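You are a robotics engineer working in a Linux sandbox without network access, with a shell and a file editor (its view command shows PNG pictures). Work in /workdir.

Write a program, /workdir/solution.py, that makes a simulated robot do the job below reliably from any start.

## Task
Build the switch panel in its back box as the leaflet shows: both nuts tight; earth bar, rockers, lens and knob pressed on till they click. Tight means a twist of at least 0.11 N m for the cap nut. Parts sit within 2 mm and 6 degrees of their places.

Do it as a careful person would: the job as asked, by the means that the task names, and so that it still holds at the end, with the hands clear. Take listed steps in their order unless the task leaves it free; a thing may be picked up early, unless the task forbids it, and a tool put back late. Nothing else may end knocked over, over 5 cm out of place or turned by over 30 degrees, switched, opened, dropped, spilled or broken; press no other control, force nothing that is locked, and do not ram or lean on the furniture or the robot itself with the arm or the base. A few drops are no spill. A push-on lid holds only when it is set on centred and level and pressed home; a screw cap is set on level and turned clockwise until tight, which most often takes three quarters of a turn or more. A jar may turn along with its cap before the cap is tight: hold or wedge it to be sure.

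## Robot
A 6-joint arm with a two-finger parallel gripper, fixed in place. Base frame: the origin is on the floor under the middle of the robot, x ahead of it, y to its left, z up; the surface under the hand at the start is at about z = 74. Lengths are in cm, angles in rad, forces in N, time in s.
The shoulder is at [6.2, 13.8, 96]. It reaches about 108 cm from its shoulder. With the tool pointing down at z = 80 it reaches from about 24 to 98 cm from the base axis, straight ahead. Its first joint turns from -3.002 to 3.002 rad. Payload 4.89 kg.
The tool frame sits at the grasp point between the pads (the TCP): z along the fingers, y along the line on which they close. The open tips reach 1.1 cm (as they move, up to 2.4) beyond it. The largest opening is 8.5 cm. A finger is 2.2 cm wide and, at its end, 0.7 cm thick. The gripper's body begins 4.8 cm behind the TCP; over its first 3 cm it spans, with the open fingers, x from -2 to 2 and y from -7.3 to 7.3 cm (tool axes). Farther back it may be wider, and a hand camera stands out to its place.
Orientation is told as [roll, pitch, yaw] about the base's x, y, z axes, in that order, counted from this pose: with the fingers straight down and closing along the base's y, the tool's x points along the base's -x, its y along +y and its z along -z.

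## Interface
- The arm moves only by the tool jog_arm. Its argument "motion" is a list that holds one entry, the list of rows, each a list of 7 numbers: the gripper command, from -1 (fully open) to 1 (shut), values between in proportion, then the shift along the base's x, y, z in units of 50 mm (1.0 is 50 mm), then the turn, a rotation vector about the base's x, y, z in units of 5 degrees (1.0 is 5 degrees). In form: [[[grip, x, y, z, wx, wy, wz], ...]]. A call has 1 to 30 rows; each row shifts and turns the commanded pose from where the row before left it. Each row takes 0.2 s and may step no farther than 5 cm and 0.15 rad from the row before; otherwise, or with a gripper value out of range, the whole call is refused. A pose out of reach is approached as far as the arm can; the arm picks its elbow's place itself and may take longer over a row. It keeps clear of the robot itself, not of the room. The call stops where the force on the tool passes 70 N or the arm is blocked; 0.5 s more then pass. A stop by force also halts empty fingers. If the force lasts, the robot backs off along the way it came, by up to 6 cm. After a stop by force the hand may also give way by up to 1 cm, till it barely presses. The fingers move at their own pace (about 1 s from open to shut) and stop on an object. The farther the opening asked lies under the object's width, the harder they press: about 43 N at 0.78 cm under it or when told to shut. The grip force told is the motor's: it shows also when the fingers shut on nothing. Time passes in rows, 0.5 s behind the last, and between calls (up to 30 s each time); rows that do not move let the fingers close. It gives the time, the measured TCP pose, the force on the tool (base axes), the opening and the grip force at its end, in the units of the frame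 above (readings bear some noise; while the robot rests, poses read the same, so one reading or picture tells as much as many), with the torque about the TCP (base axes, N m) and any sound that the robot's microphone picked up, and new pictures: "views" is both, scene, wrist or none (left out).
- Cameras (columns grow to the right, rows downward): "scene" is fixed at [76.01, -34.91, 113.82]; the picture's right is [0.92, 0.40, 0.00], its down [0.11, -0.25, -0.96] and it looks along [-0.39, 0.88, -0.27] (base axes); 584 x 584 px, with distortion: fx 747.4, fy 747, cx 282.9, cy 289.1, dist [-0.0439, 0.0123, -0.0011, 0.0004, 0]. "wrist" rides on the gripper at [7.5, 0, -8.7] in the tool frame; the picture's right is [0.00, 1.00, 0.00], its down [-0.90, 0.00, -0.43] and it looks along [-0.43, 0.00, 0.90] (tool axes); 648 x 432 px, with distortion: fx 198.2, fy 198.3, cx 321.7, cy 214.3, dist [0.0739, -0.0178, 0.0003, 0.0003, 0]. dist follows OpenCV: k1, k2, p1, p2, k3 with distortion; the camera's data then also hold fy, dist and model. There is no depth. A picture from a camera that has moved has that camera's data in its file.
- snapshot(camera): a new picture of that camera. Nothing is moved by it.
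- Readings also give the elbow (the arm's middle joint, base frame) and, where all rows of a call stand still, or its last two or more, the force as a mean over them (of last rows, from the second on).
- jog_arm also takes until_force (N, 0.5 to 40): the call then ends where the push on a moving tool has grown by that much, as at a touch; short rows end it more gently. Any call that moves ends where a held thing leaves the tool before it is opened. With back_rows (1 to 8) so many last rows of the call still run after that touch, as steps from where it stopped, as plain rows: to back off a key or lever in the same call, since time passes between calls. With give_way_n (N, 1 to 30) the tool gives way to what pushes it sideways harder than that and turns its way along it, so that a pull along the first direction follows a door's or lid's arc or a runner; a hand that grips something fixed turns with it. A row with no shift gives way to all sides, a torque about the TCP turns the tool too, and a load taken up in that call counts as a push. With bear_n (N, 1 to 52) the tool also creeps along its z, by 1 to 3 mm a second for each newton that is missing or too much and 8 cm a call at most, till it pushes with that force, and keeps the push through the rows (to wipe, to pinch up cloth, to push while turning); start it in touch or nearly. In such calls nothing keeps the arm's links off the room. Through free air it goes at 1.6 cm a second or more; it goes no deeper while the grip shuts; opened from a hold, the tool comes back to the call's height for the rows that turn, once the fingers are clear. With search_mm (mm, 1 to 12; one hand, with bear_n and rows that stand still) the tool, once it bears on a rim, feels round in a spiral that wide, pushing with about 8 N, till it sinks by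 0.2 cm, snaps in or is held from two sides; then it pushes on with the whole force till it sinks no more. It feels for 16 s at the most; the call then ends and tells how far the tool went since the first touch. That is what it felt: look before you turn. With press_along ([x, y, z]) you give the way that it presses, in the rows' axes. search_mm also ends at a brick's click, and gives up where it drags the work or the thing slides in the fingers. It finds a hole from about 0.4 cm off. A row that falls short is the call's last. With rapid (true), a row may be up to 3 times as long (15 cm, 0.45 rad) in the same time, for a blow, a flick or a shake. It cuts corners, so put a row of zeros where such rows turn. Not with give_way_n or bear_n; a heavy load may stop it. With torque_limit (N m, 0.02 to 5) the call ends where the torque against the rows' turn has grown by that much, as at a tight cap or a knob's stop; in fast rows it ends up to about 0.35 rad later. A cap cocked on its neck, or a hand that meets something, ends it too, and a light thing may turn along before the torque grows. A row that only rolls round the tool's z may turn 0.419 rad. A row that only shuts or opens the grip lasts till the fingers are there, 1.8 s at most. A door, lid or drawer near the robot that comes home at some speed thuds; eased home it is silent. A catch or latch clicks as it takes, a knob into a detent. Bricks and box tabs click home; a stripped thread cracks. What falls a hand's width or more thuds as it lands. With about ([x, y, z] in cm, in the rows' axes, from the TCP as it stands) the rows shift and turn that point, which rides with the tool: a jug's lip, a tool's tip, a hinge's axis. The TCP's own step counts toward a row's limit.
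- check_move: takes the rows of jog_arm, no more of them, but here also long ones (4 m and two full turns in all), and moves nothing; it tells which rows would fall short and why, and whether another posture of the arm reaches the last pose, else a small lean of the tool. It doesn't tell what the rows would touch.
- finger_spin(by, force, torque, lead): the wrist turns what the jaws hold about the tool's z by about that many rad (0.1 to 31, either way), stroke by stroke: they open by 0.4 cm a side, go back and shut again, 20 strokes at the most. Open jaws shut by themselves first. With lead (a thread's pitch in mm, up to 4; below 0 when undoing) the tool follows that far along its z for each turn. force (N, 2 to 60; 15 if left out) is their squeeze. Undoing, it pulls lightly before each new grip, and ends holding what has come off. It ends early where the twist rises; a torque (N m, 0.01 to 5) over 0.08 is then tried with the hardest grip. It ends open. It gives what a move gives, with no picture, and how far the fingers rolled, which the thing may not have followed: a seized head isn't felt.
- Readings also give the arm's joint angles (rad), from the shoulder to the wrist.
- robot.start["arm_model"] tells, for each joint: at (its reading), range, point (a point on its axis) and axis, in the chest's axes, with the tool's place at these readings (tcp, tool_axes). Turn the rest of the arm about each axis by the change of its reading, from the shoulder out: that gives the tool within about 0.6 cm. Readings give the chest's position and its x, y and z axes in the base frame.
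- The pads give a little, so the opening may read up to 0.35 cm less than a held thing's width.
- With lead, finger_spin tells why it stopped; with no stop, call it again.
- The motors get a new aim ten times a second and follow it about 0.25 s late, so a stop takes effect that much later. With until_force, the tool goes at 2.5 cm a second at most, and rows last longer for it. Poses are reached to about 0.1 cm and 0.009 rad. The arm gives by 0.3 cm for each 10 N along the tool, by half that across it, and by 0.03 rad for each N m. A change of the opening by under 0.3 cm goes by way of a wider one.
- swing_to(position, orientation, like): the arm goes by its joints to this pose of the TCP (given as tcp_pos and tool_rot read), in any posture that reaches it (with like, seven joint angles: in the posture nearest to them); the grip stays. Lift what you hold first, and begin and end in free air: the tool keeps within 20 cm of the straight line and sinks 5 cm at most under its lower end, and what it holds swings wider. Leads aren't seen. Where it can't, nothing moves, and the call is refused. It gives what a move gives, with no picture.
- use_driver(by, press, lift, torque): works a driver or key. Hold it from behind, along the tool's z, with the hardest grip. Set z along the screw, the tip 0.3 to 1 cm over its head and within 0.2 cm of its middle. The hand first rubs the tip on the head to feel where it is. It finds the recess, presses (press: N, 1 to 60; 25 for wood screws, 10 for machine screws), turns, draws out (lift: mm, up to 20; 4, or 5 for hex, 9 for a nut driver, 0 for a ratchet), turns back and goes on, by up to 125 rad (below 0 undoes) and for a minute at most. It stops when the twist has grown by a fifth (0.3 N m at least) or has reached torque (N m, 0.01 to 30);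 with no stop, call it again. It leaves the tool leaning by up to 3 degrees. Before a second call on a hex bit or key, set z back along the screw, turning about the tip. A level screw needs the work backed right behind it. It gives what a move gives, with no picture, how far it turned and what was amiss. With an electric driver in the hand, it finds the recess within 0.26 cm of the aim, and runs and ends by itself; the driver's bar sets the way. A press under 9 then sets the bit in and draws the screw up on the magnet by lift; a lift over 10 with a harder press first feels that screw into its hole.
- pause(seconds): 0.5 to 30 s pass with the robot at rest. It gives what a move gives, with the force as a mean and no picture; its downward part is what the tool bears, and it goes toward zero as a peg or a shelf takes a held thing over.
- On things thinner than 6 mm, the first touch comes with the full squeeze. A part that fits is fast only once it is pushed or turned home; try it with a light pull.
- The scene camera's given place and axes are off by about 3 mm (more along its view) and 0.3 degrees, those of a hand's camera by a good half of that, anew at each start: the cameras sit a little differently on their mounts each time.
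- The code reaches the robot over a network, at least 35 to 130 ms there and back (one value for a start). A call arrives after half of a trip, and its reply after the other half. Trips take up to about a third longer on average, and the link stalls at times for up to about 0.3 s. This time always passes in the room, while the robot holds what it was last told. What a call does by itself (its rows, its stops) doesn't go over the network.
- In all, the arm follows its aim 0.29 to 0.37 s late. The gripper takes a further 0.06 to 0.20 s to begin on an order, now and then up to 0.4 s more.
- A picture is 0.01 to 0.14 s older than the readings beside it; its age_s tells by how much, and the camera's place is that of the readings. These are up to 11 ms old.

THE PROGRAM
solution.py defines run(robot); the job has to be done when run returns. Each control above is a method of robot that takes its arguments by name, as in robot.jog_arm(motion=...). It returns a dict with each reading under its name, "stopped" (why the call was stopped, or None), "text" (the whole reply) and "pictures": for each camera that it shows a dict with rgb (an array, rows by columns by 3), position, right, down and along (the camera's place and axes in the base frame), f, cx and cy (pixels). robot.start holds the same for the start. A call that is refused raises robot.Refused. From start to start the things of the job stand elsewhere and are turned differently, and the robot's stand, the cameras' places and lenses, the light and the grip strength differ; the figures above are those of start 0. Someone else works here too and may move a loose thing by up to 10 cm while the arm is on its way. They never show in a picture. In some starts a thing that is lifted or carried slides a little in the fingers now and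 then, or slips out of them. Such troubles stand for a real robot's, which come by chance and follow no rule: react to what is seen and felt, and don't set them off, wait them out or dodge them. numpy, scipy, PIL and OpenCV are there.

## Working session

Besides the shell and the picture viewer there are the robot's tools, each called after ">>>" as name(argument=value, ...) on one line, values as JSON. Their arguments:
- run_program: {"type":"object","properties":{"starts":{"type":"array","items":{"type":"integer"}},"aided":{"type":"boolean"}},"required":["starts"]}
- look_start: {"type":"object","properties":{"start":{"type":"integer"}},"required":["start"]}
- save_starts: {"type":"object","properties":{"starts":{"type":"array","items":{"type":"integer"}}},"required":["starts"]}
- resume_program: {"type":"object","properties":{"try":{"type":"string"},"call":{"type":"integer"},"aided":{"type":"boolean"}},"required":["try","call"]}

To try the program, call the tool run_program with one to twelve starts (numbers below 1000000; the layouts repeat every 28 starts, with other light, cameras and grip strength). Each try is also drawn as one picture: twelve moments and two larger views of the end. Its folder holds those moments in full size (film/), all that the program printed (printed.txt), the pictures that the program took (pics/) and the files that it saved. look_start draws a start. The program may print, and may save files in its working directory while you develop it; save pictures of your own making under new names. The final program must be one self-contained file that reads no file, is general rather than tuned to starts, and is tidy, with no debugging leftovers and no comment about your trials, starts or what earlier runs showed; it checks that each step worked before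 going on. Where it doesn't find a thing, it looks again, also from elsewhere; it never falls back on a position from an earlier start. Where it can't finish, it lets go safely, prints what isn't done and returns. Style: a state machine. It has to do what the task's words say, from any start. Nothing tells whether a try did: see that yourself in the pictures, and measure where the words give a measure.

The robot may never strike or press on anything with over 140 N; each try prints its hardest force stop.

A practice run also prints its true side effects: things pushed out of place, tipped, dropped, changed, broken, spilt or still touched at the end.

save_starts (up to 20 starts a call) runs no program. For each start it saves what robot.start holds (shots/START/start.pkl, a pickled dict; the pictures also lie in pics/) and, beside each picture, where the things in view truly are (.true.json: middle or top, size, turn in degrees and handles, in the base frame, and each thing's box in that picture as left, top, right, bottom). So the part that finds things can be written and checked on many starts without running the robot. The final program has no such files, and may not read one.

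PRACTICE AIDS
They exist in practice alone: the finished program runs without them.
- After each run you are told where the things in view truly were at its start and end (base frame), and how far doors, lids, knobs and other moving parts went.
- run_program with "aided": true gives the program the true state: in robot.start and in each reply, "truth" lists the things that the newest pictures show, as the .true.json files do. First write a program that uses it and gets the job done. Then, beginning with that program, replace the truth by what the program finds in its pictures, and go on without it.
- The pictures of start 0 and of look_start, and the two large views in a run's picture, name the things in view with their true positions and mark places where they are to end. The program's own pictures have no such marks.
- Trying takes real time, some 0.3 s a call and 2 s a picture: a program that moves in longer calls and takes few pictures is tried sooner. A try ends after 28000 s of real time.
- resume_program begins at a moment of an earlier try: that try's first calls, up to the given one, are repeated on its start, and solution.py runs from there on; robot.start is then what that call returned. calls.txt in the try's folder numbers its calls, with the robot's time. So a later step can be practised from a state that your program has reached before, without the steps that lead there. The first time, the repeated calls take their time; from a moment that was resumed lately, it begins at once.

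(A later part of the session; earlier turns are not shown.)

```bash
cd /workdir && ls && wc -l src/*.py hook.py && cat build.sh && cat src/a_head.py src/b_parts.py
```

```text
ba.py
build.sh
dev.py
geo.py
hook.py
pics
runs
shapes.py
shots
sol.py
solution.py
src
src_v12
start0
tmp
tools_mont.py
x1.py
xlib.py
  185 src/a_head.py
  248 src/b_parts.py
  144 src/c_view.py
  299 src/d_find.py
  217 src/e_plan.py
   93 src/f_arm.py
  480 src/g_job.py
   70 hook.py
 1736 total
#!/bin/bash
cd /workdir; cat src/[a-z]_*.py > sol.py; cat sol.py hook.py > solution.py
"""Builds the switch panel in its back box, part by part, as the leaflet shows.

Lengths are in cm, angles in rad, forces in N. Poses are 4 x 4 matrices in the base frame.
A part's own frame has its origin in the middle of its underside and z up.
"""
import re
from collections import Counter
from copy import copy
from dataclasses import dataclass, replace
from enum import Enum, auto
from functools import lru_cache
from itertools import product

import cv2
import numpy as np
from scipy.spatial.transform import Rotation

TABLE = 74.0
UP = np.array([0.0, 0.0, 1.0])


# ---------------------------------------------------------------- geometry

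def turn(vector):
    return Rotation.from_rotvec(vector).as_matrix()


def turn_between(start, end):
    return Rotation.from_matrix(end[:3, :3] @ start[:3, :3].T).as_rotvec()


def frame(position=(0, 0, 0), rotation=np.eye(3)):
    pose = np.eye(4)
    pose[:3, :3], pose[:3, 3] = rotation, position
    return pose


def flat(x, y, z=0.0, yaw=0.0):
    return frame((x, y, z), turn(UP * yaw))


def raised(pose, height):
    return flat(0, 0, height) @ pose


def inverse(pose):
    return frame(-pose[:3, :3].T @ pose[:3, 3], pose[:3, :3].T)


def apply(pose, points):
    return np.asarray(points, float) @ pose[:3, :3].T + pose[:3, 3]


def nudge(step):
    """The pose of a small shift (first three numbers) and turn (last three)."""
    return frame(step[:3], turn(step[3:6]))


def heading(pose):
    """The turn about the vertical, told by the y axis, about which tools and parts are tilted."""
    return np.arctan2(-pose[0, 1], pose[1, 1])


def apart(one, other):
    return np.linalg.norm(one[:2, 3] - other[:2, 3])


def wrap(angle, period=2 * np.pi):
    return (angle + period / 2) % period - period / 2


def block(half_x, half_y, low, high, x=0.0, y=0.0):
    return [[x - half_x, y - half_y, low], [x + half_x, y + half_y, high]]


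def corners(low, high):
    return np.array(list(product(*zip(low, high))))


def crosses(blocks, points, eye, margin=0.0):
    """Which of the sight lines from the points to the eye pass through a block."""
    way = eye - points
    way = np.where(abs(way) < 1e-9, 1e-9, way)
    hit = np.zeros(len(points), bool)
    for low, high in np.asarray(blocks, float).reshape(-1, 2, 3):
        a, b = (low - margin - points) / way, (high + margin - points) / way
        hit |= np.minimum(a, b).max(1).clip(0) < np.maximum(a, b).min(1).clip(None, 1)
    return hit


# ---------------------------------------------------------------- the hand

OPEN = 8.5
HAND_DOWN = np.diag([-1.0, 1.0, -1.0])
# A finger from its tip up: half width, thickness, and from where to where.
FINGER = ((1.1, 0.8, 0.0, 0.5), (1.1, 1.45, 0.5, 3.0), (1.95, 2.2, 3.0, 3.9), (1.95, 3.2, 3.9, 11.0))


def tool_pose(position, yaw, tilt=0.0):
    """Fingers down, closing along the turned y; a tilt swings them toward the turned x."""
    return frame(position, turn(UP * yaw) @ turn([0, -tilt, 0]) @ HAND_DOWN)


def tip_length(width):
    """How far the finger tips reach beyond the TCP at an opening."""
    return np.sqrt(5.75 ** 2 - (min(width, OPEN) / 2 - 0.57) ** 2) - 3.3


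def finger_blocks(width):
    """The fingers and their links as blocks in the tool frame."""
    tip, half = tip_length(width), min(width, OPEN) / 2
    slices = [(wide, half + thick, tip - back, tip - front) for wide, thick, front, back in FINGER]
    swing = 0.7 - np.arcsin((half - 0.57) / 5.75)
    knuckle = np.array([3.8 + 3.18 * np.cos(swing - 0.13), 3.18 * np.sin(swing - 0.13) - 8.35])
    link = np.linspace((half + 3.2, tip - 4.7), knuckle + (0, 0.4), 5)
    slices += [(1.2, max(near[0], far[0]), min(far[1], knuckle[1]) - 0.8, near[1]) for near, far in zip(link, link[1:])]
    return [block(2.0, 3.8, -9.0, -4.8)] + [block(wide, (out - half) / 2, back, front, y=side * (out + half) / 2)
                                            for side, (wide, out, back, front) in product((-1, 1), slices)]


BODY_BLOCKS = [block(3.8, 3.8, -30.5, -7.8),              # palm and wrist
               block(3.2, 1.6, -12.5, -7.9, x=6.7),       # camera
               block(1.6, 2.0, -11.7, -7.5, x=-5.1)]      # cable box


def skin(blocks, spacing):
    """Points spread over the faces of blocks."""
    points = []
    for low, high in np.array(blocks):
        lines = [np.linspace(a, b, 1 + int(np.ceil((b - a) / spacing))) for a, b in zip(low, high)]
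        grid = np.stack(np.meshgrid(*lines), -1).reshape(-1, 3)
        points.append(grid[(np.isclose(grid, low) | np.isclose(grid, high)).any(1)])
    return np.vstack(points)


@lru_cache(maxsize=None)
def hand_points(*widths):
    """Points on the hand, in the tool frame, with the fingers at each of these openings."""
    return np.vstack([skin(BODY_BLOCKS, 1.5)] + [skin(finger_blocks(width), 0.6) for width in widths])


SHOULDER = np.array([6.1, 0.0, 96.0])
WRIST_POINTS = skin([block(8.0, 4.0, -4.0, 4.0, x=-7.5)], 2.0)


def wrist_frame(tool):
    """The pose of the link behind the hand: its x points to the hand, its y along the axes of the arm's big joints."""
    wrist = tool[:3, 3] - 24.2 * tool[:3, 2]
    x, y = (wrist - SHOULDER)[:2]
    first = np.arctan2(y, x) - np.arcsin(13.35 / max(np.hypot(x, y), 13.4))
    side = np.array([-np.sin(first), np.cos(first), 0.0])
    link = np.cross(tool[:3, 2], side)
    link /= np.linalg.norm(link)
    return frame(wrist, np.c_[link, side, np.cross(link, side)])


def posture(tool):
    """How far the arm is stretched at a tool pose, and the angles of its first and last joints."""
    wrist = wrist_frame(tool)
    link, side = wrist[:3, :2].T
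    return (np.linalg.norm(apply(wrist, (-10, -13.35, 0)) - SHOULDER), np.arctan2(-side[0], side[1]),
            np.arctan2(link @ tool[:3, 1], -link @ tool[:3, 0]))


def with_wrist(tool, points):
    """Points of the tool frame and points on the link behind the hand, in the base frame."""
    return np.vstack([apply(tool, points), apply(wrist_frame(tool), WRIST_POINTS)])


def reachable(tool, spare=0.0):
    stretch, _, last = posture(tool)
    return 22 < stretch < 81.1 - spare and abs(last) < 3.0 - 0.1 * spare


def way(start, goal, stride=2.5):
    """Tool poses along a straight line, turning the way round that the last joint allows."""
    (_, first, last), (_, first_then, last_then) = posture(start), posture(goal)
    yaw = wrap(heading(goal) - heading(start))
    yaw += 2 * np.pi * np.round((first_then - first - last_then + last - yaw) / (2 * np.pi))
    lean = Rotation.from_matrix(start[:3, :3].T @ turn(-UP * yaw) @ goal[:3, :3]).as_rotvec()
    shift = goal[:3, 3] - start[:3, 3]
    count = int(max(np.linalg.norm(shift) / stride, (abs(yaw) + np.linalg.norm(lean)) / 0.14)) + 1
    return [frame(start[:3, 3] + share * shift, turn(UP * yaw * share) @ start[:3, :3] @ turn(lean * share))
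            for share in np.arange(1, count + 1) / count]


# ---------------------------------------------------------------- the parts

class Shape:
    """A thing's edges, for fitting to pictures, and its solid blocks and rods."""

    def __init__(self):
        self.points, self.tangents = np.zeros((0, 3)), np.zeros((0, 3))
        self.blocks, self.rods = [], []
        self.pose = np.eye(4)       # how it lies

    def _add(self, points, tangents):
        self.points = np.vstack([self.points, points])
        self.tangents = np.vstack([self.tangents, np.broadcast_to(tangents, points.shape)])
        return self

    def line(self, start, end):
        start, way = np.array(start, float), np.subtract(end, start)
        length = np.linalg.norm(way)
        count = int(np.clip(length / 0.3, 2, 24))
        return self._add(start + np.outer(np.arange(1, count + 1) / (count + 1), way), way / length)

    def rectangle(self, half_x, half_y, z, x=0.0):
        for side in (-1, 1):
            self.line((x - half_x, side * half_y, z), (x + half_x, side * half_y, z))
            self.line((x + side * half_x, -half_y, z), (x + side * half_x, half_y, z))
        return self

    def circle(self, radius, z, x=0.0, y=0.0):
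        angle = np.linspace(0, 2 * np.pi, int(6 + 16 * radius), endpoint=False)
        outward = np.c_[np.cos(angle), np.sin(angle), 0 * angle]
        return self._add(outward * radius + (x, y, z), np.cross(UP, outward))

    def posts(self, half_x, half_y, low, high):
        for x in (-half_x, half_x):
            for y in (-half_y, half_y):
                self.line((x, y, low), (x, y, high))
        return self

    def solid(self, half_x, half_y, low, high, x=0.0, y=0.0):
        self.blocks.append(block(half_x, half_y, low, high, x, y))
        return self

    def cuboid(self, half_x, half_y, low, high):
        self.rectangle(half_x, half_y, low).rectangle(half_x, half_y, high)
        return self.posts(half_x, half_y, low, high).solid(half_x, half_y, low, high)

    def walls(self, half_x, half_y, inner_x, inner_y, low, high):
        self.rectangle(half_x, half_y, high).rectangle(inner_x, inner_y, high)
        for side in (-1, 1):
            self.solid(half_x, (half_y - inner_y) / 2, low, high, y=side * (half_y + inner_y) / 2)
            self.solid((half_x - inner_x) / 2, half_y, low, high, x=side * (half_x + inner_x) / 2)
        return self

    def rod(self, radius, low, high, x=0.0):
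        self.rods.append((x, radius, low, high))
        return self

    def tipped(self, rotation):
        """The same shape turned, and laid down with its middle over the origin."""
        points = np.vstack(self.hulls()) @ rotation.T
        low, high = points.min(0), points.max(0)
        other = copy(self)
        other.pose = frame(np.r_[-(low + high)[:2] / 2, -low[2]], rotation)
        return other

    @lru_cache(maxsize=None)
    def hulls(self):
        """The corner points of each of its solids."""
        ring = [(np.cos(angle), np.sin(angle)) for angle in np.arange(12) * np.pi / 6]
        rods = [[(x + radius * c, radius * s, z) for c, s in ring for z in (low, high)] for x, radius, low, high in self.rods]
        return [apply(self.pose, points) for points in [corners(*ends) for ends in self.blocks] + rods]

    @lru_cache(maxsize=None)
    def bounds(self):
        """Upright blocks that enclose its solids."""
        return np.array([(points.min(0), points.max(0)) for points in self.hulls()])

    def extent(self):
        bounds = self.bounds()
        return bounds[:, 0].min(0), bounds[:, 1].max(0)

    def edges(self, eye):
        """Points and tangents of the edges that the shape itself does not hide from the eye."""
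        eye, outer_eye = apply(inverse(self.pose), eye), eye
        points, tangents = [self.points], [self.tangents]
        for x, radius, low, high in self.rods:
            way = eye[:2] - (x, 0)
            spread = np.arccos(radius / max(np.linalg.norm(way), 1.01 * radius))
            heights = np.arange(low + 0.15, high - 0.1, 0.3)
            for angle in np.arctan2(way[1], way[0]) + np.array([-spread, spread]):
                points.append(np.outer(heights, UP) + (x + radius * np.cos(angle), radius * np.sin(angle), 0))
                tangents.append(np.outer(np.ones(len(heights)), UP))
        points, tangents = apply(self.pose, np.vstack(points)), np.vstack(tangents) @ self.pose[:3, :3].T
        shown = ~self.hides(points, outer_eye, -0.02)
        return points[shown], tangents[shown]

    def hides(self, points, eye, margin):
        points, eye = apply(inverse(self.pose), points), apply(inverse(self.pose), eye)
        hidden = crosses(self.blocks, points, eye, margin)
        way = eye - points + 1e-9
        for x, radius, low, high in self.rods:
            a, b = (low - margin - points[:, 2]) / way[:, 2], (high + margin - points[:, 2]) / way[:, 2]
            first, last = np.minimum(a, b).clip(0), np.maximum(a, b).clip(None, 1)
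            offset = points[:, :2] - (x, 0)
            nearest = np.clip(-(offset * way[:, :2]).sum(1) / (way[:, :2] ** 2).sum(1), first, last)
            gap = np.linalg.norm(offset + nearest[:, None] * way[:, :2], axis=1)
            hidden |= (first < last) & (gap < radius + margin)
        return hidden


STUD = 9.6
PITCH = 2.6


def box_shape():
    shape = Shape().solid(12.5, 4.09, 0.0, 0.8).walls(12.5, 4.09, 10.67, 2.9, 0.0, 1.2)
    shape.walls(10.67, 2.9, 8.42, 2.61, 0.0, 4.0)
    for x in (-STUD, STUD):
        shape.rod(0.235, 4.0, 6.45, x)
    return shape


def plate_shape(window_y, bays=0):
    shape = Shape().walls(10.69, 2.89, 7.855, window_y, 0.0, 0.8)
    shape.circle(0.295, 0.8, -STUD).circle(0.295, 0.8, STUD)
    for bay in range(bays):
        shape.rectangle(1.107, 1.652, 0.49, x=(bay - 2.5) * PITCH)
    return shape


def module_shape():
    shape = Shape().rectangle(1.24, 1.887, 3.34).posts(1.24, 1.89, 2.1, 3.3).solid(1.24, 1.89, 1.8, 3.34)
    shape.rectangle(1.26, 2.22, 1.9).solid(1.26, 2.22, 1.9, 2.02)
    for y in (-2.21, 2.21):
        shape.line((-1.25, y, 2.02), (1.25, y, 2.02))
    shape.rectangle(0.954, 1.477, 0.08).solid(0.954, 1.477, 0.0, 1.8)
    return shape.posts(1.04, 1.59, 0.2, 1.8).solid(1.04, 1.59, 0.25, 1.8).solid(0.6, 1.0, 3.3, 3.4)


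def rocker_shape():
    shape = Shape().rectangle(1.096, 1.69, 0.44).posts(1.096, 1.69, 0.44, 1.46)
    for side in (-1, 1):
        shape.line((-1.096, side * 1.69, 1.46), (1.096, side * 1.69, 1.46)).solid(1.096, 0.02, 1.2, 1.46, y=side * 1.67)
        for end in (-1, 1):
            shape.line((side * 1.096, end * 1.69, 1.46), (side * 1.096, 0, 1.26))
    return shape.solid(1.096, 1.69, 0.44, 1.26).solid(0.6, 1.03, 0.0, 0.44).rectangle(0.6, 1.03, 0.0)


def cap_shape(radius, shoulder, top_radius, top, bore):
    shape = Shape().rod(radius, 0.0, shoulder).rod(top_radius, shoulder, top).circle(bore, 0.0)
    return shape.circle(radius, 0.0).circle(radius, shoulder).circle(top_radius, top)


@dataclass(eq=False)
class Kind:
    """A sort of part. It is fitted with the fingers closing along its y."""
    name: str
    shape: Shape
    colours: tuple          # of its top face
    face: tuple             # half length, half width and height of that face
    hole: tuple = (0, 0)    # half sizes of the face's middle, which has another colour
    round: bool = False
    width: float = 0.0      # between the fingers
    tips: float = 0.0       # height of the finger tips over its underside
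    seat: float = 0.0       # height of its underside over the table when it is home
    entry: float = 0.0      # that height where it first meets its place
    slots: tuple = (0.0,)   # its places along the box
    clicks: bool = False
    rests: tuple = ()       # how it can lie tipped over: turned about its z, then leant about y, in degrees
    lean: float = 0.0       # how far it is tipped over; its top then lies toward x
    righted: 'Kind' = None  # what a turn back about y makes of it

    @property
    def height(self):
        return self.shape.extent()[1][2]

    @property
    def freedom(self):
        """Which of the shifts and turns can be seen of it on the bench."""
        return (0, 1) if self.round else (0, 1, 5)

    @property
    def upright(self):
        return self.righted.upright if self.righted else self

    @property
    def period(self):
        """The turn on the bench after which it looks the same, unless it is round."""
        return 2 * np.pi if 0 < self.lean < np.pi else np.pi


@lru_cache(maxsize=None)
def lying(kind):
    """A kind of its own for each way in which a part can lie tipped over."""
    kinds, on_side = [], {}
    for spin, lean in kind.rests:
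        shape = kind.shape.tipped(turn([0, np.radians(lean), 0]) @ turn(UP * np.radians(spin)))
        top = shape.extent()[1]
        kinds.append(replace(kind, shape=shape, face=tuple(top), hole=(0, 0), round=kind.round and lean == 180,
                             width=2 * top[1], lean=np.radians(lean), righted=kind if lean < 120 else on_side[spin]))
        on_side[spin] = kinds[-1] if lean <= 90 else on_side[spin]
    return kinds


def module_kind(name, shape, colour, slots, hole, rests):
    return Kind(name, shape, (colour,), (1.23, 1.87, 3.4), hole, width=3.8, tips=2.3, seat=2.7, entry=4.8,
                slots=slots, rests=((90, 69), (90, 103)) + rests)


CAP_RESTS = ((0, 90), (0, 180))
PALE = ('white', 'grey')        # white looks grey in the hand's shadow
SWITCH_SLOTS = (-1.5 * PITCH, -0.5 * PITCH, 0.5 * PITCH)
BOX = Kind('back box', box_shape(), ('black', 'grey'), (10.67, 2.9, 4.0))
BAR = Kind('earth bar', Shape().cuboid(3.6, 0.63, 0.0, 1.42).rectangle(3.3, 0.35, 1.42), ('green', 'brass'),
           (3.6, 0.63, 1.42), width=1.3, tips=0.45, seat=0.8, entry=1.6, clicks=True, rests=((90, 90), (90, 180)))
GRID = Kind('grid', plate_shape(2.28, bays=6), ('blue',), (10.69, 2.89, 0.8), (7.6, 1.9),
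            width=5.8, tips=0.15, seat=4.0, entry=6.5)
SWITCH = module_kind('switch', module_shape().rectangle(0.663, 1.083, 3.4), 'black', SWITCH_SLOTS, (0, 0),
                     ((0, 83), (0, 180)))
OUTLET = module_kind('outlet', module_shape().circle(0.2, 3.4, y=-0.95).circle(0.2, 3.4).circle(0.2, 3.4, y=0.95),
                     'cream', (2.5 * PITCH,), (0.3, 1.2), ((0, 86), (0, 180)))
DIMMER = module_kind('dimmer', module_shape().rod(0.3, 3.4, 4.4), 'grey', (1.5 * PITCH,), (0.6, 0.6),
                     ((0, 90), (90, 148)))
LAMP = module_kind('lamp', module_shape().rod(0.58, 3.4, 4.1), 'orange', (-2.5 * PITCH,), (0.8, 0.8),
                   ((0, 90), (0, 180), (90, 149)))
COVER = Kind('cover', plate_shape(1.99), PALE, (10.69, 2.89, 0.8), (7.85, 1.99),
             width=5.8, tips=0.15, seat=4.8, entry=6.5)
NUT = Kind('cap nut', cap_shape(0.745, 1.41, 0.6, 1.62, 0.25), PALE, (0.68, 0.68, 1.55), round=True,
           width=1.5, tips=0.35, seat=5.6, entry=6.5, slots=(-STUD, STUD), rests=CAP_RESTS)
ROCKER = Kind('rocker', rocker_shape(), PALE, (1.1, 1.69, 1.36), width=3.4, tips=0.6, seat=5.7, entry=6.1,
              slots=SWITCH_SLOTS, clicks=True, rests=((90, 34), (0, 90), (90, 90), (0, 180)))
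KNOB = Kind('knob', cap_shape(1.0, 1.35, 0.88, 1.52, 0.33), PALE, (0.97, 0.97, 1.4), round=True,
            width=2.0, tips=0.4, seat=6.1, entry=7.1, slots=DIMMER.slots, clicks=True, rests=CAP_RESTS)
LENS = Kind('lens', cap_shape(0.89, 1.04, 0.69, 1.3, 0.65), ('red',), (0.86, 0.86, 1.1), round=True,
            width=1.8, tips=0.3, seat=6.1, entry=6.95, slots=LAMP.slots, clicks=True, rests=CAP_RESTS)

LEAFLET = (BAR, GRID, SWITCH, OUTLET, DIMMER, LAMP, COVER, NUT, ROCKER, KNOB, LENS)
PLAINEST_FIRST = (GRID, COVER, LAMP, OUTLET, SWITCH, DIMMER, BAR, ROCKER, LENS, KNOB, NUT)


@dataclass(eq=False)
class Thing:
    kind: Kind
    pose: np.ndarray
    score: float = 0.0
    sure: bool = True       # how it lies needs no closer look
```

```bash
cd /workdir && cat src/g_job.py
```

```text
# ---------------------------------------------------------------- the job

class State(Enum):
    LOCATE = auto()
    SURVEY = auto()
    CHOOSE = auto()
    APPROACH = auto()
    SEARCH = auto()
    EXAMINE = auto()
    GRASP = auto()
    PARK = auto()
    CARRY = auto()
    INSERT = auto()
    TIGHTEN = auto()
    RELEASE = auto()
    WITHDRAW = auto()
    GIVE_UP = auto()
    DONE = auto()


GOOD_SCORE = 0.3        # of an upright part's top face
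FAIR_SCORE = 0.17       # of a close-up
# How often a state may come round within one step of the leaflet.
PATIENCE = {State.SURVEY: 4, State.CHOOSE: 36, State.SEARCH: 10, State.GRASP: 16, State.PARK: 12, State.TIGHTEN: 4}


class Job:
    def __init__(self, robot):
        self.robot, self.arm = robot, Arm(robot)
        self.steps = [(kind, slot) for kind in LEAFLET for slot in kind.slots]
        self.box = self.bench = None
        self.loose, self.fitted = [], []
        self.part = self.hold = self.opening = None
        self.shunned = []       # parts that the one in work is moved away from
        self.held = None        # the part's pose in the tool frame
        self.barred = []
        self.misses = 0         # looks and grasps that failed in a row
        self.calibrated = False
        self.tries = Counter()

    def run(self):
        state = State.LOCATE
        while state is not State.DONE:
            self.tries[state] += 1
            if self.tries[state] > PATIENCE.get(state, np.inf):
                state = State.GIVE_UP
            try:
                state = getattr(self, state.name.lower())()
            except self.robot.Refused as refusal:
                print(f'A move was refused: {refusal}')
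                state = State.DONE if state is State.GIVE_UP else State.GIVE_UP
        left = ', '.join(kind.name for kind, _ in self.steps)
        print(f'Not fitted: {left}.' if left else 'The panel is built.')

    # ------------------------------------------------------------ helpers

    def around(self):
        """Everything known, except the part in work."""
        return [thing for thing in [self.box] + self.fitted + self.loose if thing is not self.part]

    def over_box(self, x, y, z, yaw=0.0, tilt=0.0):
        """A tool pose in the box's frame; with no yaw the camera is on the robot's side."""
        return tool_pose(apply(self.box.pose, (x, y, z)), heading(self.box.pose) + np.pi / 2 + yaw, tilt)

    def place(self, height):
        """The pose of the part in work at its place, with its underside at a height."""
        return self.box.pose @ flat(self.steps[0][1], 0, height)

    def travel(self, goal, opening=None):
        """Goes to a pose over everything on the way, with the fingers no wider than need be."""
        arm = self.arm
        opening = arm.opening if opening is None else opening
        arm.opening = min(arm.opening, opening)
        if self.held is None:
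            points, gap = hand_points(round(arm.opening, 1)), 2.0
        else:
            part = apply(self.held, skin(self.part.kind.shape.bounds(), 0.6))
            points, gap = np.vstack([hand_points(self.hold.width), part]), 1.0
        hub = apply(self.box.pose, (0, -12, 12))
        floor = max([0.0] + [thing.kind.height for thing in self.loose if thing is not self.part or self.held is None])
        path = self.bench.route(arm.aim, goal, points, self.around(), gap, floor, hub)
        arrived = path is not None and arm.follow(path)
        if arrived and opening > arm.opening:
            arm.grip(opening)
        return arrived

    def look(self):
        return self.bench.mark(self.arm.look())

    def look_from(self, x, y, z, yaw=0.0, tilt=0.0):
        """A picture from a pose over the bench, or from as near to it as there is room and reach."""
        heights = self.bench.heights(self.around(), 1.0)
        for share in np.linspace(1, 0, 25):
            pose = self.over_box(x * share, y * share - 12 * (1 - share), z, yaw, tilt)
            if reachable(pose, 1.5) and self.bench.overlap(heights, with_wrist(pose, hand_points(OPEN))) < -1.5:
                self.travel(pose, OPEN)
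                break
        return self.look()

    def look_around(self):
        """Close pictures of the part in work from its four sides."""
        spot = inverse(self.box.pose) @ self.part.pose
        height = self.part.kind.height + 3.5
        yaws = sorted(heading(spot) + np.arange(4) * np.pi / 2, key=lambda yaw: posture(self.over_box(*spot[:2, 3], height, yaw))[2])
        return [self.look_from(*(spot[:2, 3] + 2 * np.array([np.sin(yaw), -np.cos(yaw)])), height, yaw) for yaw in yaws]

    def holding(self):
        return -0.4 < self.arm.width - self.hold.width < 0.25

    def sight(self, view, reach):
        """The part in work as a picture shows it, where it was or, if upright, within reach of there; else None."""
        kind, pose, others = self.part.kind, self.part.pose, self.around()
        if kind.lean:
            closeup = Closeup(kind, pose, [view], others)
            seen = closeup.fit(kind, pose) if closeup.views else self.part
            return seen if seen.score > FAIR_SCORE / 2 else None
        found = [refit(kind, start, [view], others) for start in [pose] + match_outline(kind, pose, [view], others)]
        if max(thing.score for thing in found) < 0.55:
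            found += find(kind, [view], self.bench.chart(pose, reach, reach, 0.15), others, 3)
        there, support = fit_edges(kind.shape, pose, [view], kind.freedom, others=others)
        found.append(Thing(kind, there, min(support, 0.7) - 0.28))      # its edges alone, where the colours fail
        best = max(found, key=lambda thing: thing.score - 0.01 * apart(thing.pose, pose))
        return best if best.score > GOOD_SCORE else None

    def strays(self, kind, views, chart):
        """Parts of a kind on the free bench, however they lie, best first."""
        known = self.around()
        found = [Closeup(kind, spot, best_views(views, Thing(kind, spot)), known, 2.5).recognise()
                 for spot, _ in top_guesses(kind, views, chart, known, 4)]
        return sorted((thing for thing in found if thing and thing.score > FAIR_SCORE * 0.7), key=lambda thing: -thing.score)

    def stayed(self, seen):
        """Takes over the part's pose as seen; tells whether that is where it was thought to be."""
        before, yaw = self.part.pose, turned(self.part, seen)
        self.part.pose = flat(*seen.pose[:3, 3], heading(before) + yaw)
        if apart(before, seen.pose) > 1.5 and seen.kind.rests:
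            self.part.sure = False
        return apart(before, seen.pose) < 0.45 and abs(yaw) < 0.1

    # ------------------------------------------------------------ states

    def locate(self):
        """Finds the box with the fixed camera, or by turning the hand camera round the base."""
        arm = self.arm
        scene = View(self.robot.snapshot(camera='scene')['pictures']['scene'])
        guesses = [facing_robot(pose) for pose, _ in box_guesses(scene, flat(55, 0, TABLE), 55, 100)[:1]]
        for guess in guesses + [flat(70 * np.cos(a), 70 * np.sin(a), TABLE, a - np.pi / 2) for a in (0, 0.7, -0.7)]:
            self.box = Thing(BOX, guess)
            lookout = next((pose for pose in (self.over_box(0, -back, 30) for back in range(8, 60, 2))
                            if reachable(pose, 2)), arm.pose)
            arm.move(lookout, 3.5)
            view = arm.look()
            for pose, _ in box_guesses(view, guess, 36, 30):
                pose, support = fit_edges(BOX.shape, facing_robot(pose), [view], reaches=(0.8, 0.5, 0.3, 0.2, 0.1))
                if support > 0.55:
                    self.box.pose = pose
                    self.bench = Bench(pose, [view], [self.box], self.barred)
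                    self.overview, arm.tint = view, view.tint
                    return State.SURVEY
        print('The back box was not found.')
        return State.GIVE_UP

    def survey(self):
        """Looks over the whole bench and lists the loose parts. The first time, it also measures the box."""
        shift = 5 * (self.tries[State.SURVEY] - 1)
        self.part = None
        views = [self.look_from(x, y, 22, tilt=tilt) for x, y, tilt in (
            (-26, -20, 0), (shift, -20, 0), (26 + shift, -20, 0), (26, 4, 0.25), (-shift, 4, 0.25), (-26, 4, 0.25))]
        if not self.calibrated:
            close = [self.look_from(x, y, 9.5, yaw, tilt) for x, y, yaw, tilt in (
                (-3, 0, np.pi / 2, 0), (0, 3, 0, 0), (0, 0, 0, 0.5), (3, 0, -np.pi / 2, 0))]
            self.box.pose, support = fit_edges(BOX.shape, self.box.pose, views + close + [self.overview], calibrate=True,
                                               reaches=(0.45, 0.4, 0.3, 0.2, 0.12) + (0.06,) * 4)
            if support < 0.6:
                return State.SURVEY
            self.arm.mount, self.calibrated = inverse(views[0].given) @ views[0].pose, True
        bench = Bench(self.box.pose, views, [self.box], self.barred)
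        views = [bench.mark(view) for view in views]
        chart = bench.chart(self.box.pose @ flat(np.mean(bench.ends), bench.front + 24), np.ptp(bench.ends) / 2, 28)
        earlier, self.loose = self.loose, []
        for group, kind in product([views] + [[view] for view in views], PLAINEST_FIRST):
            if self.missing(kind):
                found = find(kind, group, chart, self.around(), self.missing(kind) + 3)
                self.loose += [thing for thing in found[:self.missing(kind)] if thing.score > GOOD_SCORE]
        for thing in self.loose if earlier else ():
            thing.sure = not thing.kind.rests or any(
                old.sure and old.kind is thing.kind and apart(old.pose, thing.pose) < 0.6 for old in earlier)
        for kind in PLAINEST_FIRST:
            for _ in range(self.missing(kind) if kind.rests else 0):
                self.loose += [replace(thing, sure=False) for thing in self.strays(kind, views, chart)[:1]]
        self.bench = Bench(self.box.pose, views, self.around(), self.barred)
        return State.CHOOSE

    def missing(self, kind):
        return sum(wanted is kind for wanted, _ in self.steps) - sum(thing.kind.upright is kind for thing in self.loose)

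    def choose(self):
        """Picks the part for the next step and a hold on it."""
        if not self.steps:
            return State.WITHDRAW
        kind = self.steps[0][0]
        parts = sorted((thing for thing in self.loose if thing.kind.upright is kind),
                       key=lambda thing: (thing is not self.part, -thing.score))
        if not parts:
            return State.SURVEY
        self.part = next((thing for thing in parts if not thing.sure), None)
        if self.part:
            return State.EXAMINE
        for self.part, self.shunned, choice in self.options(parts):
            if choice:
                self.hold, self.opening = choice
                return State.APPROACH if self.part.sure else State.EXAMINE
        print(f'There is no room to take the {kind.name}.')
        self.barred.clear()
        return State.SURVEY

    def options(self, parts):
        """Holds to fit one of the parts, else to move one, else to move a neighbour that is in its way."""
        def without(*things):
            return [thing for thing in [self.box] + self.fitted + self.loose if thing not in things]

        for part in parts:
            yield part, [], choose_hold(self.bench, part, without(part), useful_holds(part.kind))
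        for part in parts:
            yield part, [], choose_moving_hold(self.bench, part, without(part))
        for part in parts:
            near = sorted((thing for thing in self.loose if thing is not part), key=lambda thing: apart(thing.pose, part.pose))
            for count, other in enumerate(near[:4], 1):
                if choose_moving_hold(self.bench, part, without(part, *near[:count])):
                    yield other, [part], choose_moving_hold(self.bench, other, without(other))

    def approach(self):
        """Goes over the part and looks whether it is still there."""
        hover = raised(self.hold.tool(self.part.pose), hover_height(self.part.kind, self.hold))
        if not self.travel(hover, self.opening):
            self.barred.append(hover)
            self.arm.rise(2)
            return State.CHOOSE
        view = self.look()
        seen = self.sight(view, 12)
        if seen is None:
            self.misses += 1
            return State.GRASP if self.misses % 3 == 2 else State.SEARCH
        if not self.stayed(seen):
            return State.CHOOSE
        return State.SURVEY if not self.tries[State.SURVEY] and self.crowded(view) > 0.2 else State.GRASP

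    def crowded(self, view):
        """The share of the bench under the fingers that something unknown covers."""
        pads = [block(1.1, 0.7, 0, 0, y=side * (self.opening / 2 + 0.7)) for side in (-1, 1)]
        points = apply(self.hold.tool(self.part.pose), skin(pads, 0.2) + UP * tip_length(self.opening))
        points[:, 2] = TABLE
        pixels = view.project(points)[None]
        unknown = (1 - view.colour('bench')) * (1 - view.covered_by(self.around() + [self.part], 0.3))
        return np.mean(sample(unknown, pixels)[0] * view.shows(points) * (self.bench.room(points) > 1))

    def search(self):
        """Looks for a part that is not where it was, from higher up and from other sides."""
        kind, pose = self.part.kind.upright, self.part.pose
        x, y = apply(inverse(self.box.pose), pose[:3, 3])[:2]
        lookouts = ((0, 0, 0.0), (-7, 7, 1.2), (7, 7, -1.2), (0, -9, 0.0))
        for aside, back, yaw in np.roll(lookouts, 1 - self.tries[State.SEARCH], 0):
            view = self.look_from(x + aside, y + back, 17, yaw)
            found = self.strays(kind, [view], self.bench.chart(pose, 22, 22, 0.15)) if kind.rests else [self.sight(view, 22)]
            if found and found[0]:
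                self.part.kind, self.part.pose, self.part.sure = found[0].kind, found[0].pose, not kind.rests
                return State.CHOOSE
        self.part.sure = False
        return State.SURVEY

    def examine(self):
        """Looks closely how a part lies."""
        part = self.part
        seen = Closeup(part.kind, part.pose, self.look_around(), self.around(), 2.0).recognise(part)
        self.note('examined %s' % (seen and '%.0f %.2f moved %.1f' % (np.degrees(seen.kind.lean), seen.score, apart(seen.pose, part.pose))))
        if seen is None or seen.score < FAIR_SCORE * 0.8 ** (self.tries[State.SEARCH] - 1):
            return State.SEARCH
        part.kind, part.pose, part.score, part.sure = seen.kind, seen.pose, seen.score, True
        return State.CHOOSE

    def grasp(self):
        """Goes down around the part, looks once more and shuts the fingers."""
        arm, tool = self.arm, self.hold.tool(self.part.pose)
        height = hover_height(self.part.kind, self.hold)
        arm.settle(raised(tool, height))
        touched = arm.feel(tool, 4, 0.25)
        if not touched:
            arm.follow([], rest=2)
            seen = self.sight(self.look(), 3)
            if self.stayed(seen) if seen else self.misses or self.part.kind.lean:
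                arm.grip(SHUT)
                if self.holding():
                    self.held = centred(inverse(arm.pose) @ self.part.pose, self.part.kind, self.hold)
                    self.misses = 0
                    self.note('gripped')
                    if self.hold.use is Use.RIGHT:
                        self.part.kind, self.held = righted(self.held, self.part.kind, self.hold)
                        self.part.sure = False
                    return State.CARRY if self.hold.use is Use.FIT else State.PARK
                arm.grip(self.opening)
        arm.move(raised(tool, height), 1.0)
        self.misses += 1
        self.part.sure = not self.part.kind.rests
        if self.misses % 3 == 0:
            self.barred.append(tool)
        return State.SURVEY if touched and self.misses == 2 else State.CHOOSE

    def park(self):
        """Sets the held part down where it can be taken up well."""
        arm = self.arm
        self.part.pose = arm.pose @ self.held
        place = parking_place(self.bench, self.part, arm.pose, self.hold.width, self.around(), self.shunned)
        if place is None:
            return State.GIVE_UP
        tool = place @ inverse(self.held)
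        arrived = self.travel(raised(tool, 1.6))
        if not self.holding():
            return self.lost()
        if not arrived:
            self.barred.append(tool)
            return State.PARK
        arm.feel(raised(tool, -0.6), 3, 0.12)
        self.let_go(1.2)
        self.part.pose = place
        arm.rise(hover_height(self.part.kind, self.hold))
        return State.CHOOSE

    def let_go(self, play):
        self.arm.ease()
        self.arm.grip(self.hold.width + play)
        self.held = None

    def lost(self):
        print(f'The {self.part.kind.name} slipped out of the fingers.')
        self.part.kind, self.part.pose = self.part.kind.upright, flat(*self.arm.pose[:2, 3], TABLE)
        self.held = None
        self.arm.grip(self.opening)
        return State.SEARCH

    def fitting_tool(self, height):
        """The tool pose that brings the held part over its place."""
        tools = [self.place(height) @ flat(0, 0, 0, yaw - self.hold.yaw) @ inverse(self.held) for yaw in (0, np.pi)]
        return min(tools, key=lambda tool: abs(posture(tool)[2]))

    def carry(self):
        """Brings the part over its place and looks whether it has slid in the fingers."""
        arm, kind = self.arm, self.part.kind
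        arrived = self.travel(self.fitting_tool(max(kind.entry, 4.2) + 1.0))
        if not self.holding():
            return self.lost()
        return State.INSERT if arrived and not self.slid(arm.look()) else State.PARK

    def slid(self, view):
        """Whether the part lies plainly otherwise in the fingers than it did."""
        grip = view.tool @ self.held @ flat(0, 0, 0, self.hold.yaw)
        fits = [fit_edges(self.part.kind.shape, grip @ flat(x, 0), [view], (0,), (0.2, 0.12, 0.06, 0.06))
                for x in (0, -0.35, 0.35, -0.7, 0.7)]
        pose, support = max(fits, key=lambda fit: fit[1] - 0.25 * (apart(fit[0], grip) > 0.3))
        self.note('held %.2f %.2f' % ((inverse(grip) @ pose)[0, 3], support))
        return apart(pose, grip) > 0.3 or support < 0.3

    def height_left(self):
        return (self.arm.pose @ self.held)[2, 3] - self.place(self.part.kind.seat)[2, 3]

    def insert(self):
        """Lowers the part into its place and presses it home."""
        arm, kind = self.arm, self.part.kind
        arm.settle(self.fitting_tool(max(kind.entry, 4.2) + 1.0))
        self.note('over')
        arm.clicks = 0
        if not arm.feel(self.fitting_tool(kind.entry + 0.3), 3, 0.3):
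            arm.feel(self.fitting_tool(kind.seat - 0.4), 3, 0.12)
        self.note('touch')
        allowed = 0.6 if kind is NUT else 0.15
        if kind is not NUT:
            arm.press(10 if kind.clicks else 6)
            self.note('pressed')
        if self.height_left() > allowed and not arm.clicks:
            arm.press(12, search_mm=3)
            self.note('searched')
        if kind.clicks and not arm.clicks and self.height_left() < 0.5:
            arm.press(18)
        if not self.holding():
            return self.lost()
        if kind is NUT and self.height_left() < 0.72:
            return State.TIGHTEN
        if self.height_left() < (0.7 if arm.clicks else 0.08 if kind.clicks else allowed):
            return State.RELEASE
        arm.move(self.fitting_tool(max(kind.entry, 4.2) + 1.0), 0.5)
        self.part.sure = not kind.rests
        return State.PARK

    def note(self, word):
        pass

    def tighten(self):
        """Runs the nut down with the finger tips just over the modules, then feels how high it stands."""
        arm = self.arm
        arm.ease()
        for _ in range(9):
            twist = arm.spin(13, 0.15, 0.8)
            self.note('spun %.2f %s' % (twist, re.findall('fingers rolled: (\\S+)', arm.reply['text'])))
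            if twist >= 0.13:
                break
            if arm.width < NUT.width + 0.4:
                arm.grip(NUT.width + 0.8)
            arm.settle(self.over_stud(NUT.seat + 0.85, NUT.width))
        arm.grip(NUT.width + 1.0)
        arm.move(self.over_stud(NUT.seat + NUT.height + 1.2, SHUT), 1.0)
        arm.grip(SHUT)
        home = self.over_stud(NUT.seat + NUT.height, SHUT)
        touched = arm.feel(raised(home, -0.4), 3, 0.12)
        over = arm.pose[2, 3] - home[2, 3]
        self.note('probe %.2f' % over)
        arm.rise(1.0)
        if touched and twist >= 0.13 and abs(over) < 0.15:
            return State.RELEASE
        arm.grip(NUT.width + 1.0)
        if not touched or over < -0.2:
            return self.lost()
        arm.feel(self.over_stud(NUT.seat + 0.85, NUT.width), 4, 0.25)
        return State.TIGHTEN

    def over_stud(self, tips, width):
        """The upright tool pose, turned as the hand is now, with the finger tips at a height over the stud."""
        return tool_pose(self.place(tips + tip_length(width))[:3, 3], heading(self.arm.aim))

    def release(self):
        """Lets go, and looks whether the part sits in its place."""
        arm, kind = self.arm, self.part.kind
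        self.let_go(0.6 if kind is BAR else 1.0)
        arm.rise(5.5 if kind is BAR else 3.0)
        self.part.pose = self.place(kind.seat)
        if not (self.seated(arm.look()) or self.seated(self.look_from(self.steps[0][1], 3, 13))):
            return self.lost()
        self.loose.remove(self.part)
        self.fitted.append(self.part)
        self.steps.pop(0)
        self.tries.clear()
        self.barred.clear()
        return State.CHOOSE

    def seated(self, view):
        pose, support = fit_edges(self.part.kind.shape, self.part.pose, [view], (0, 1), (0.15, 0.1, 0.06, 0.06),
                                  self.around())
        self.note('seat %s %.2f' % ((inverse(self.part.pose) @ pose)[:2, 3].round(2), support))
        return support > 0.35 and apart(pose, self.part.pose) < 0.3

    def withdraw(self):
        self.part = None
        self.travel(self.over_box(0, -8, 18), OPEN)
        return State.DONE

    def give_up(self):
        """Sets down what is held and lifts the hand clear."""
        arm = self.arm
        if self.held is not None:
            arm.feel(raised(arm.aim, TABLE - arm.aim[2, 3]), 3, 0.25)
            self.let_go(1.0)
        arm.rise(6.0)
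        return State.DONE


def centred(held, kind, hold):
    """The pose in the tool frame that a part takes as the fingers shut on it."""
    if not kind.round:
        across = held[:3, :3] @ (-np.sin(hold.yaw), np.cos(hold.yaw), 0)
        held = frame(held[:3, 3], turn(np.cross(across, (0, 1, 0))) @ held[:3, :3])
    return frame((0, -apply(held, (hold.x, hold.y, 0))[1], 0)) @ held


def righted(held, kind, hold):
    """The kind that a lying part becomes as a hold turns it, and that one's pose in the tool frame."""
    side = flat(0, 0, 0, hold.yaw + np.pi * (hold.tilt > 0))
    return kind.righted, held @ side @ kind.shape.pose @ inverse(kind.righted.shape.pose)


def run(robot):
    Job(robot).run()
```

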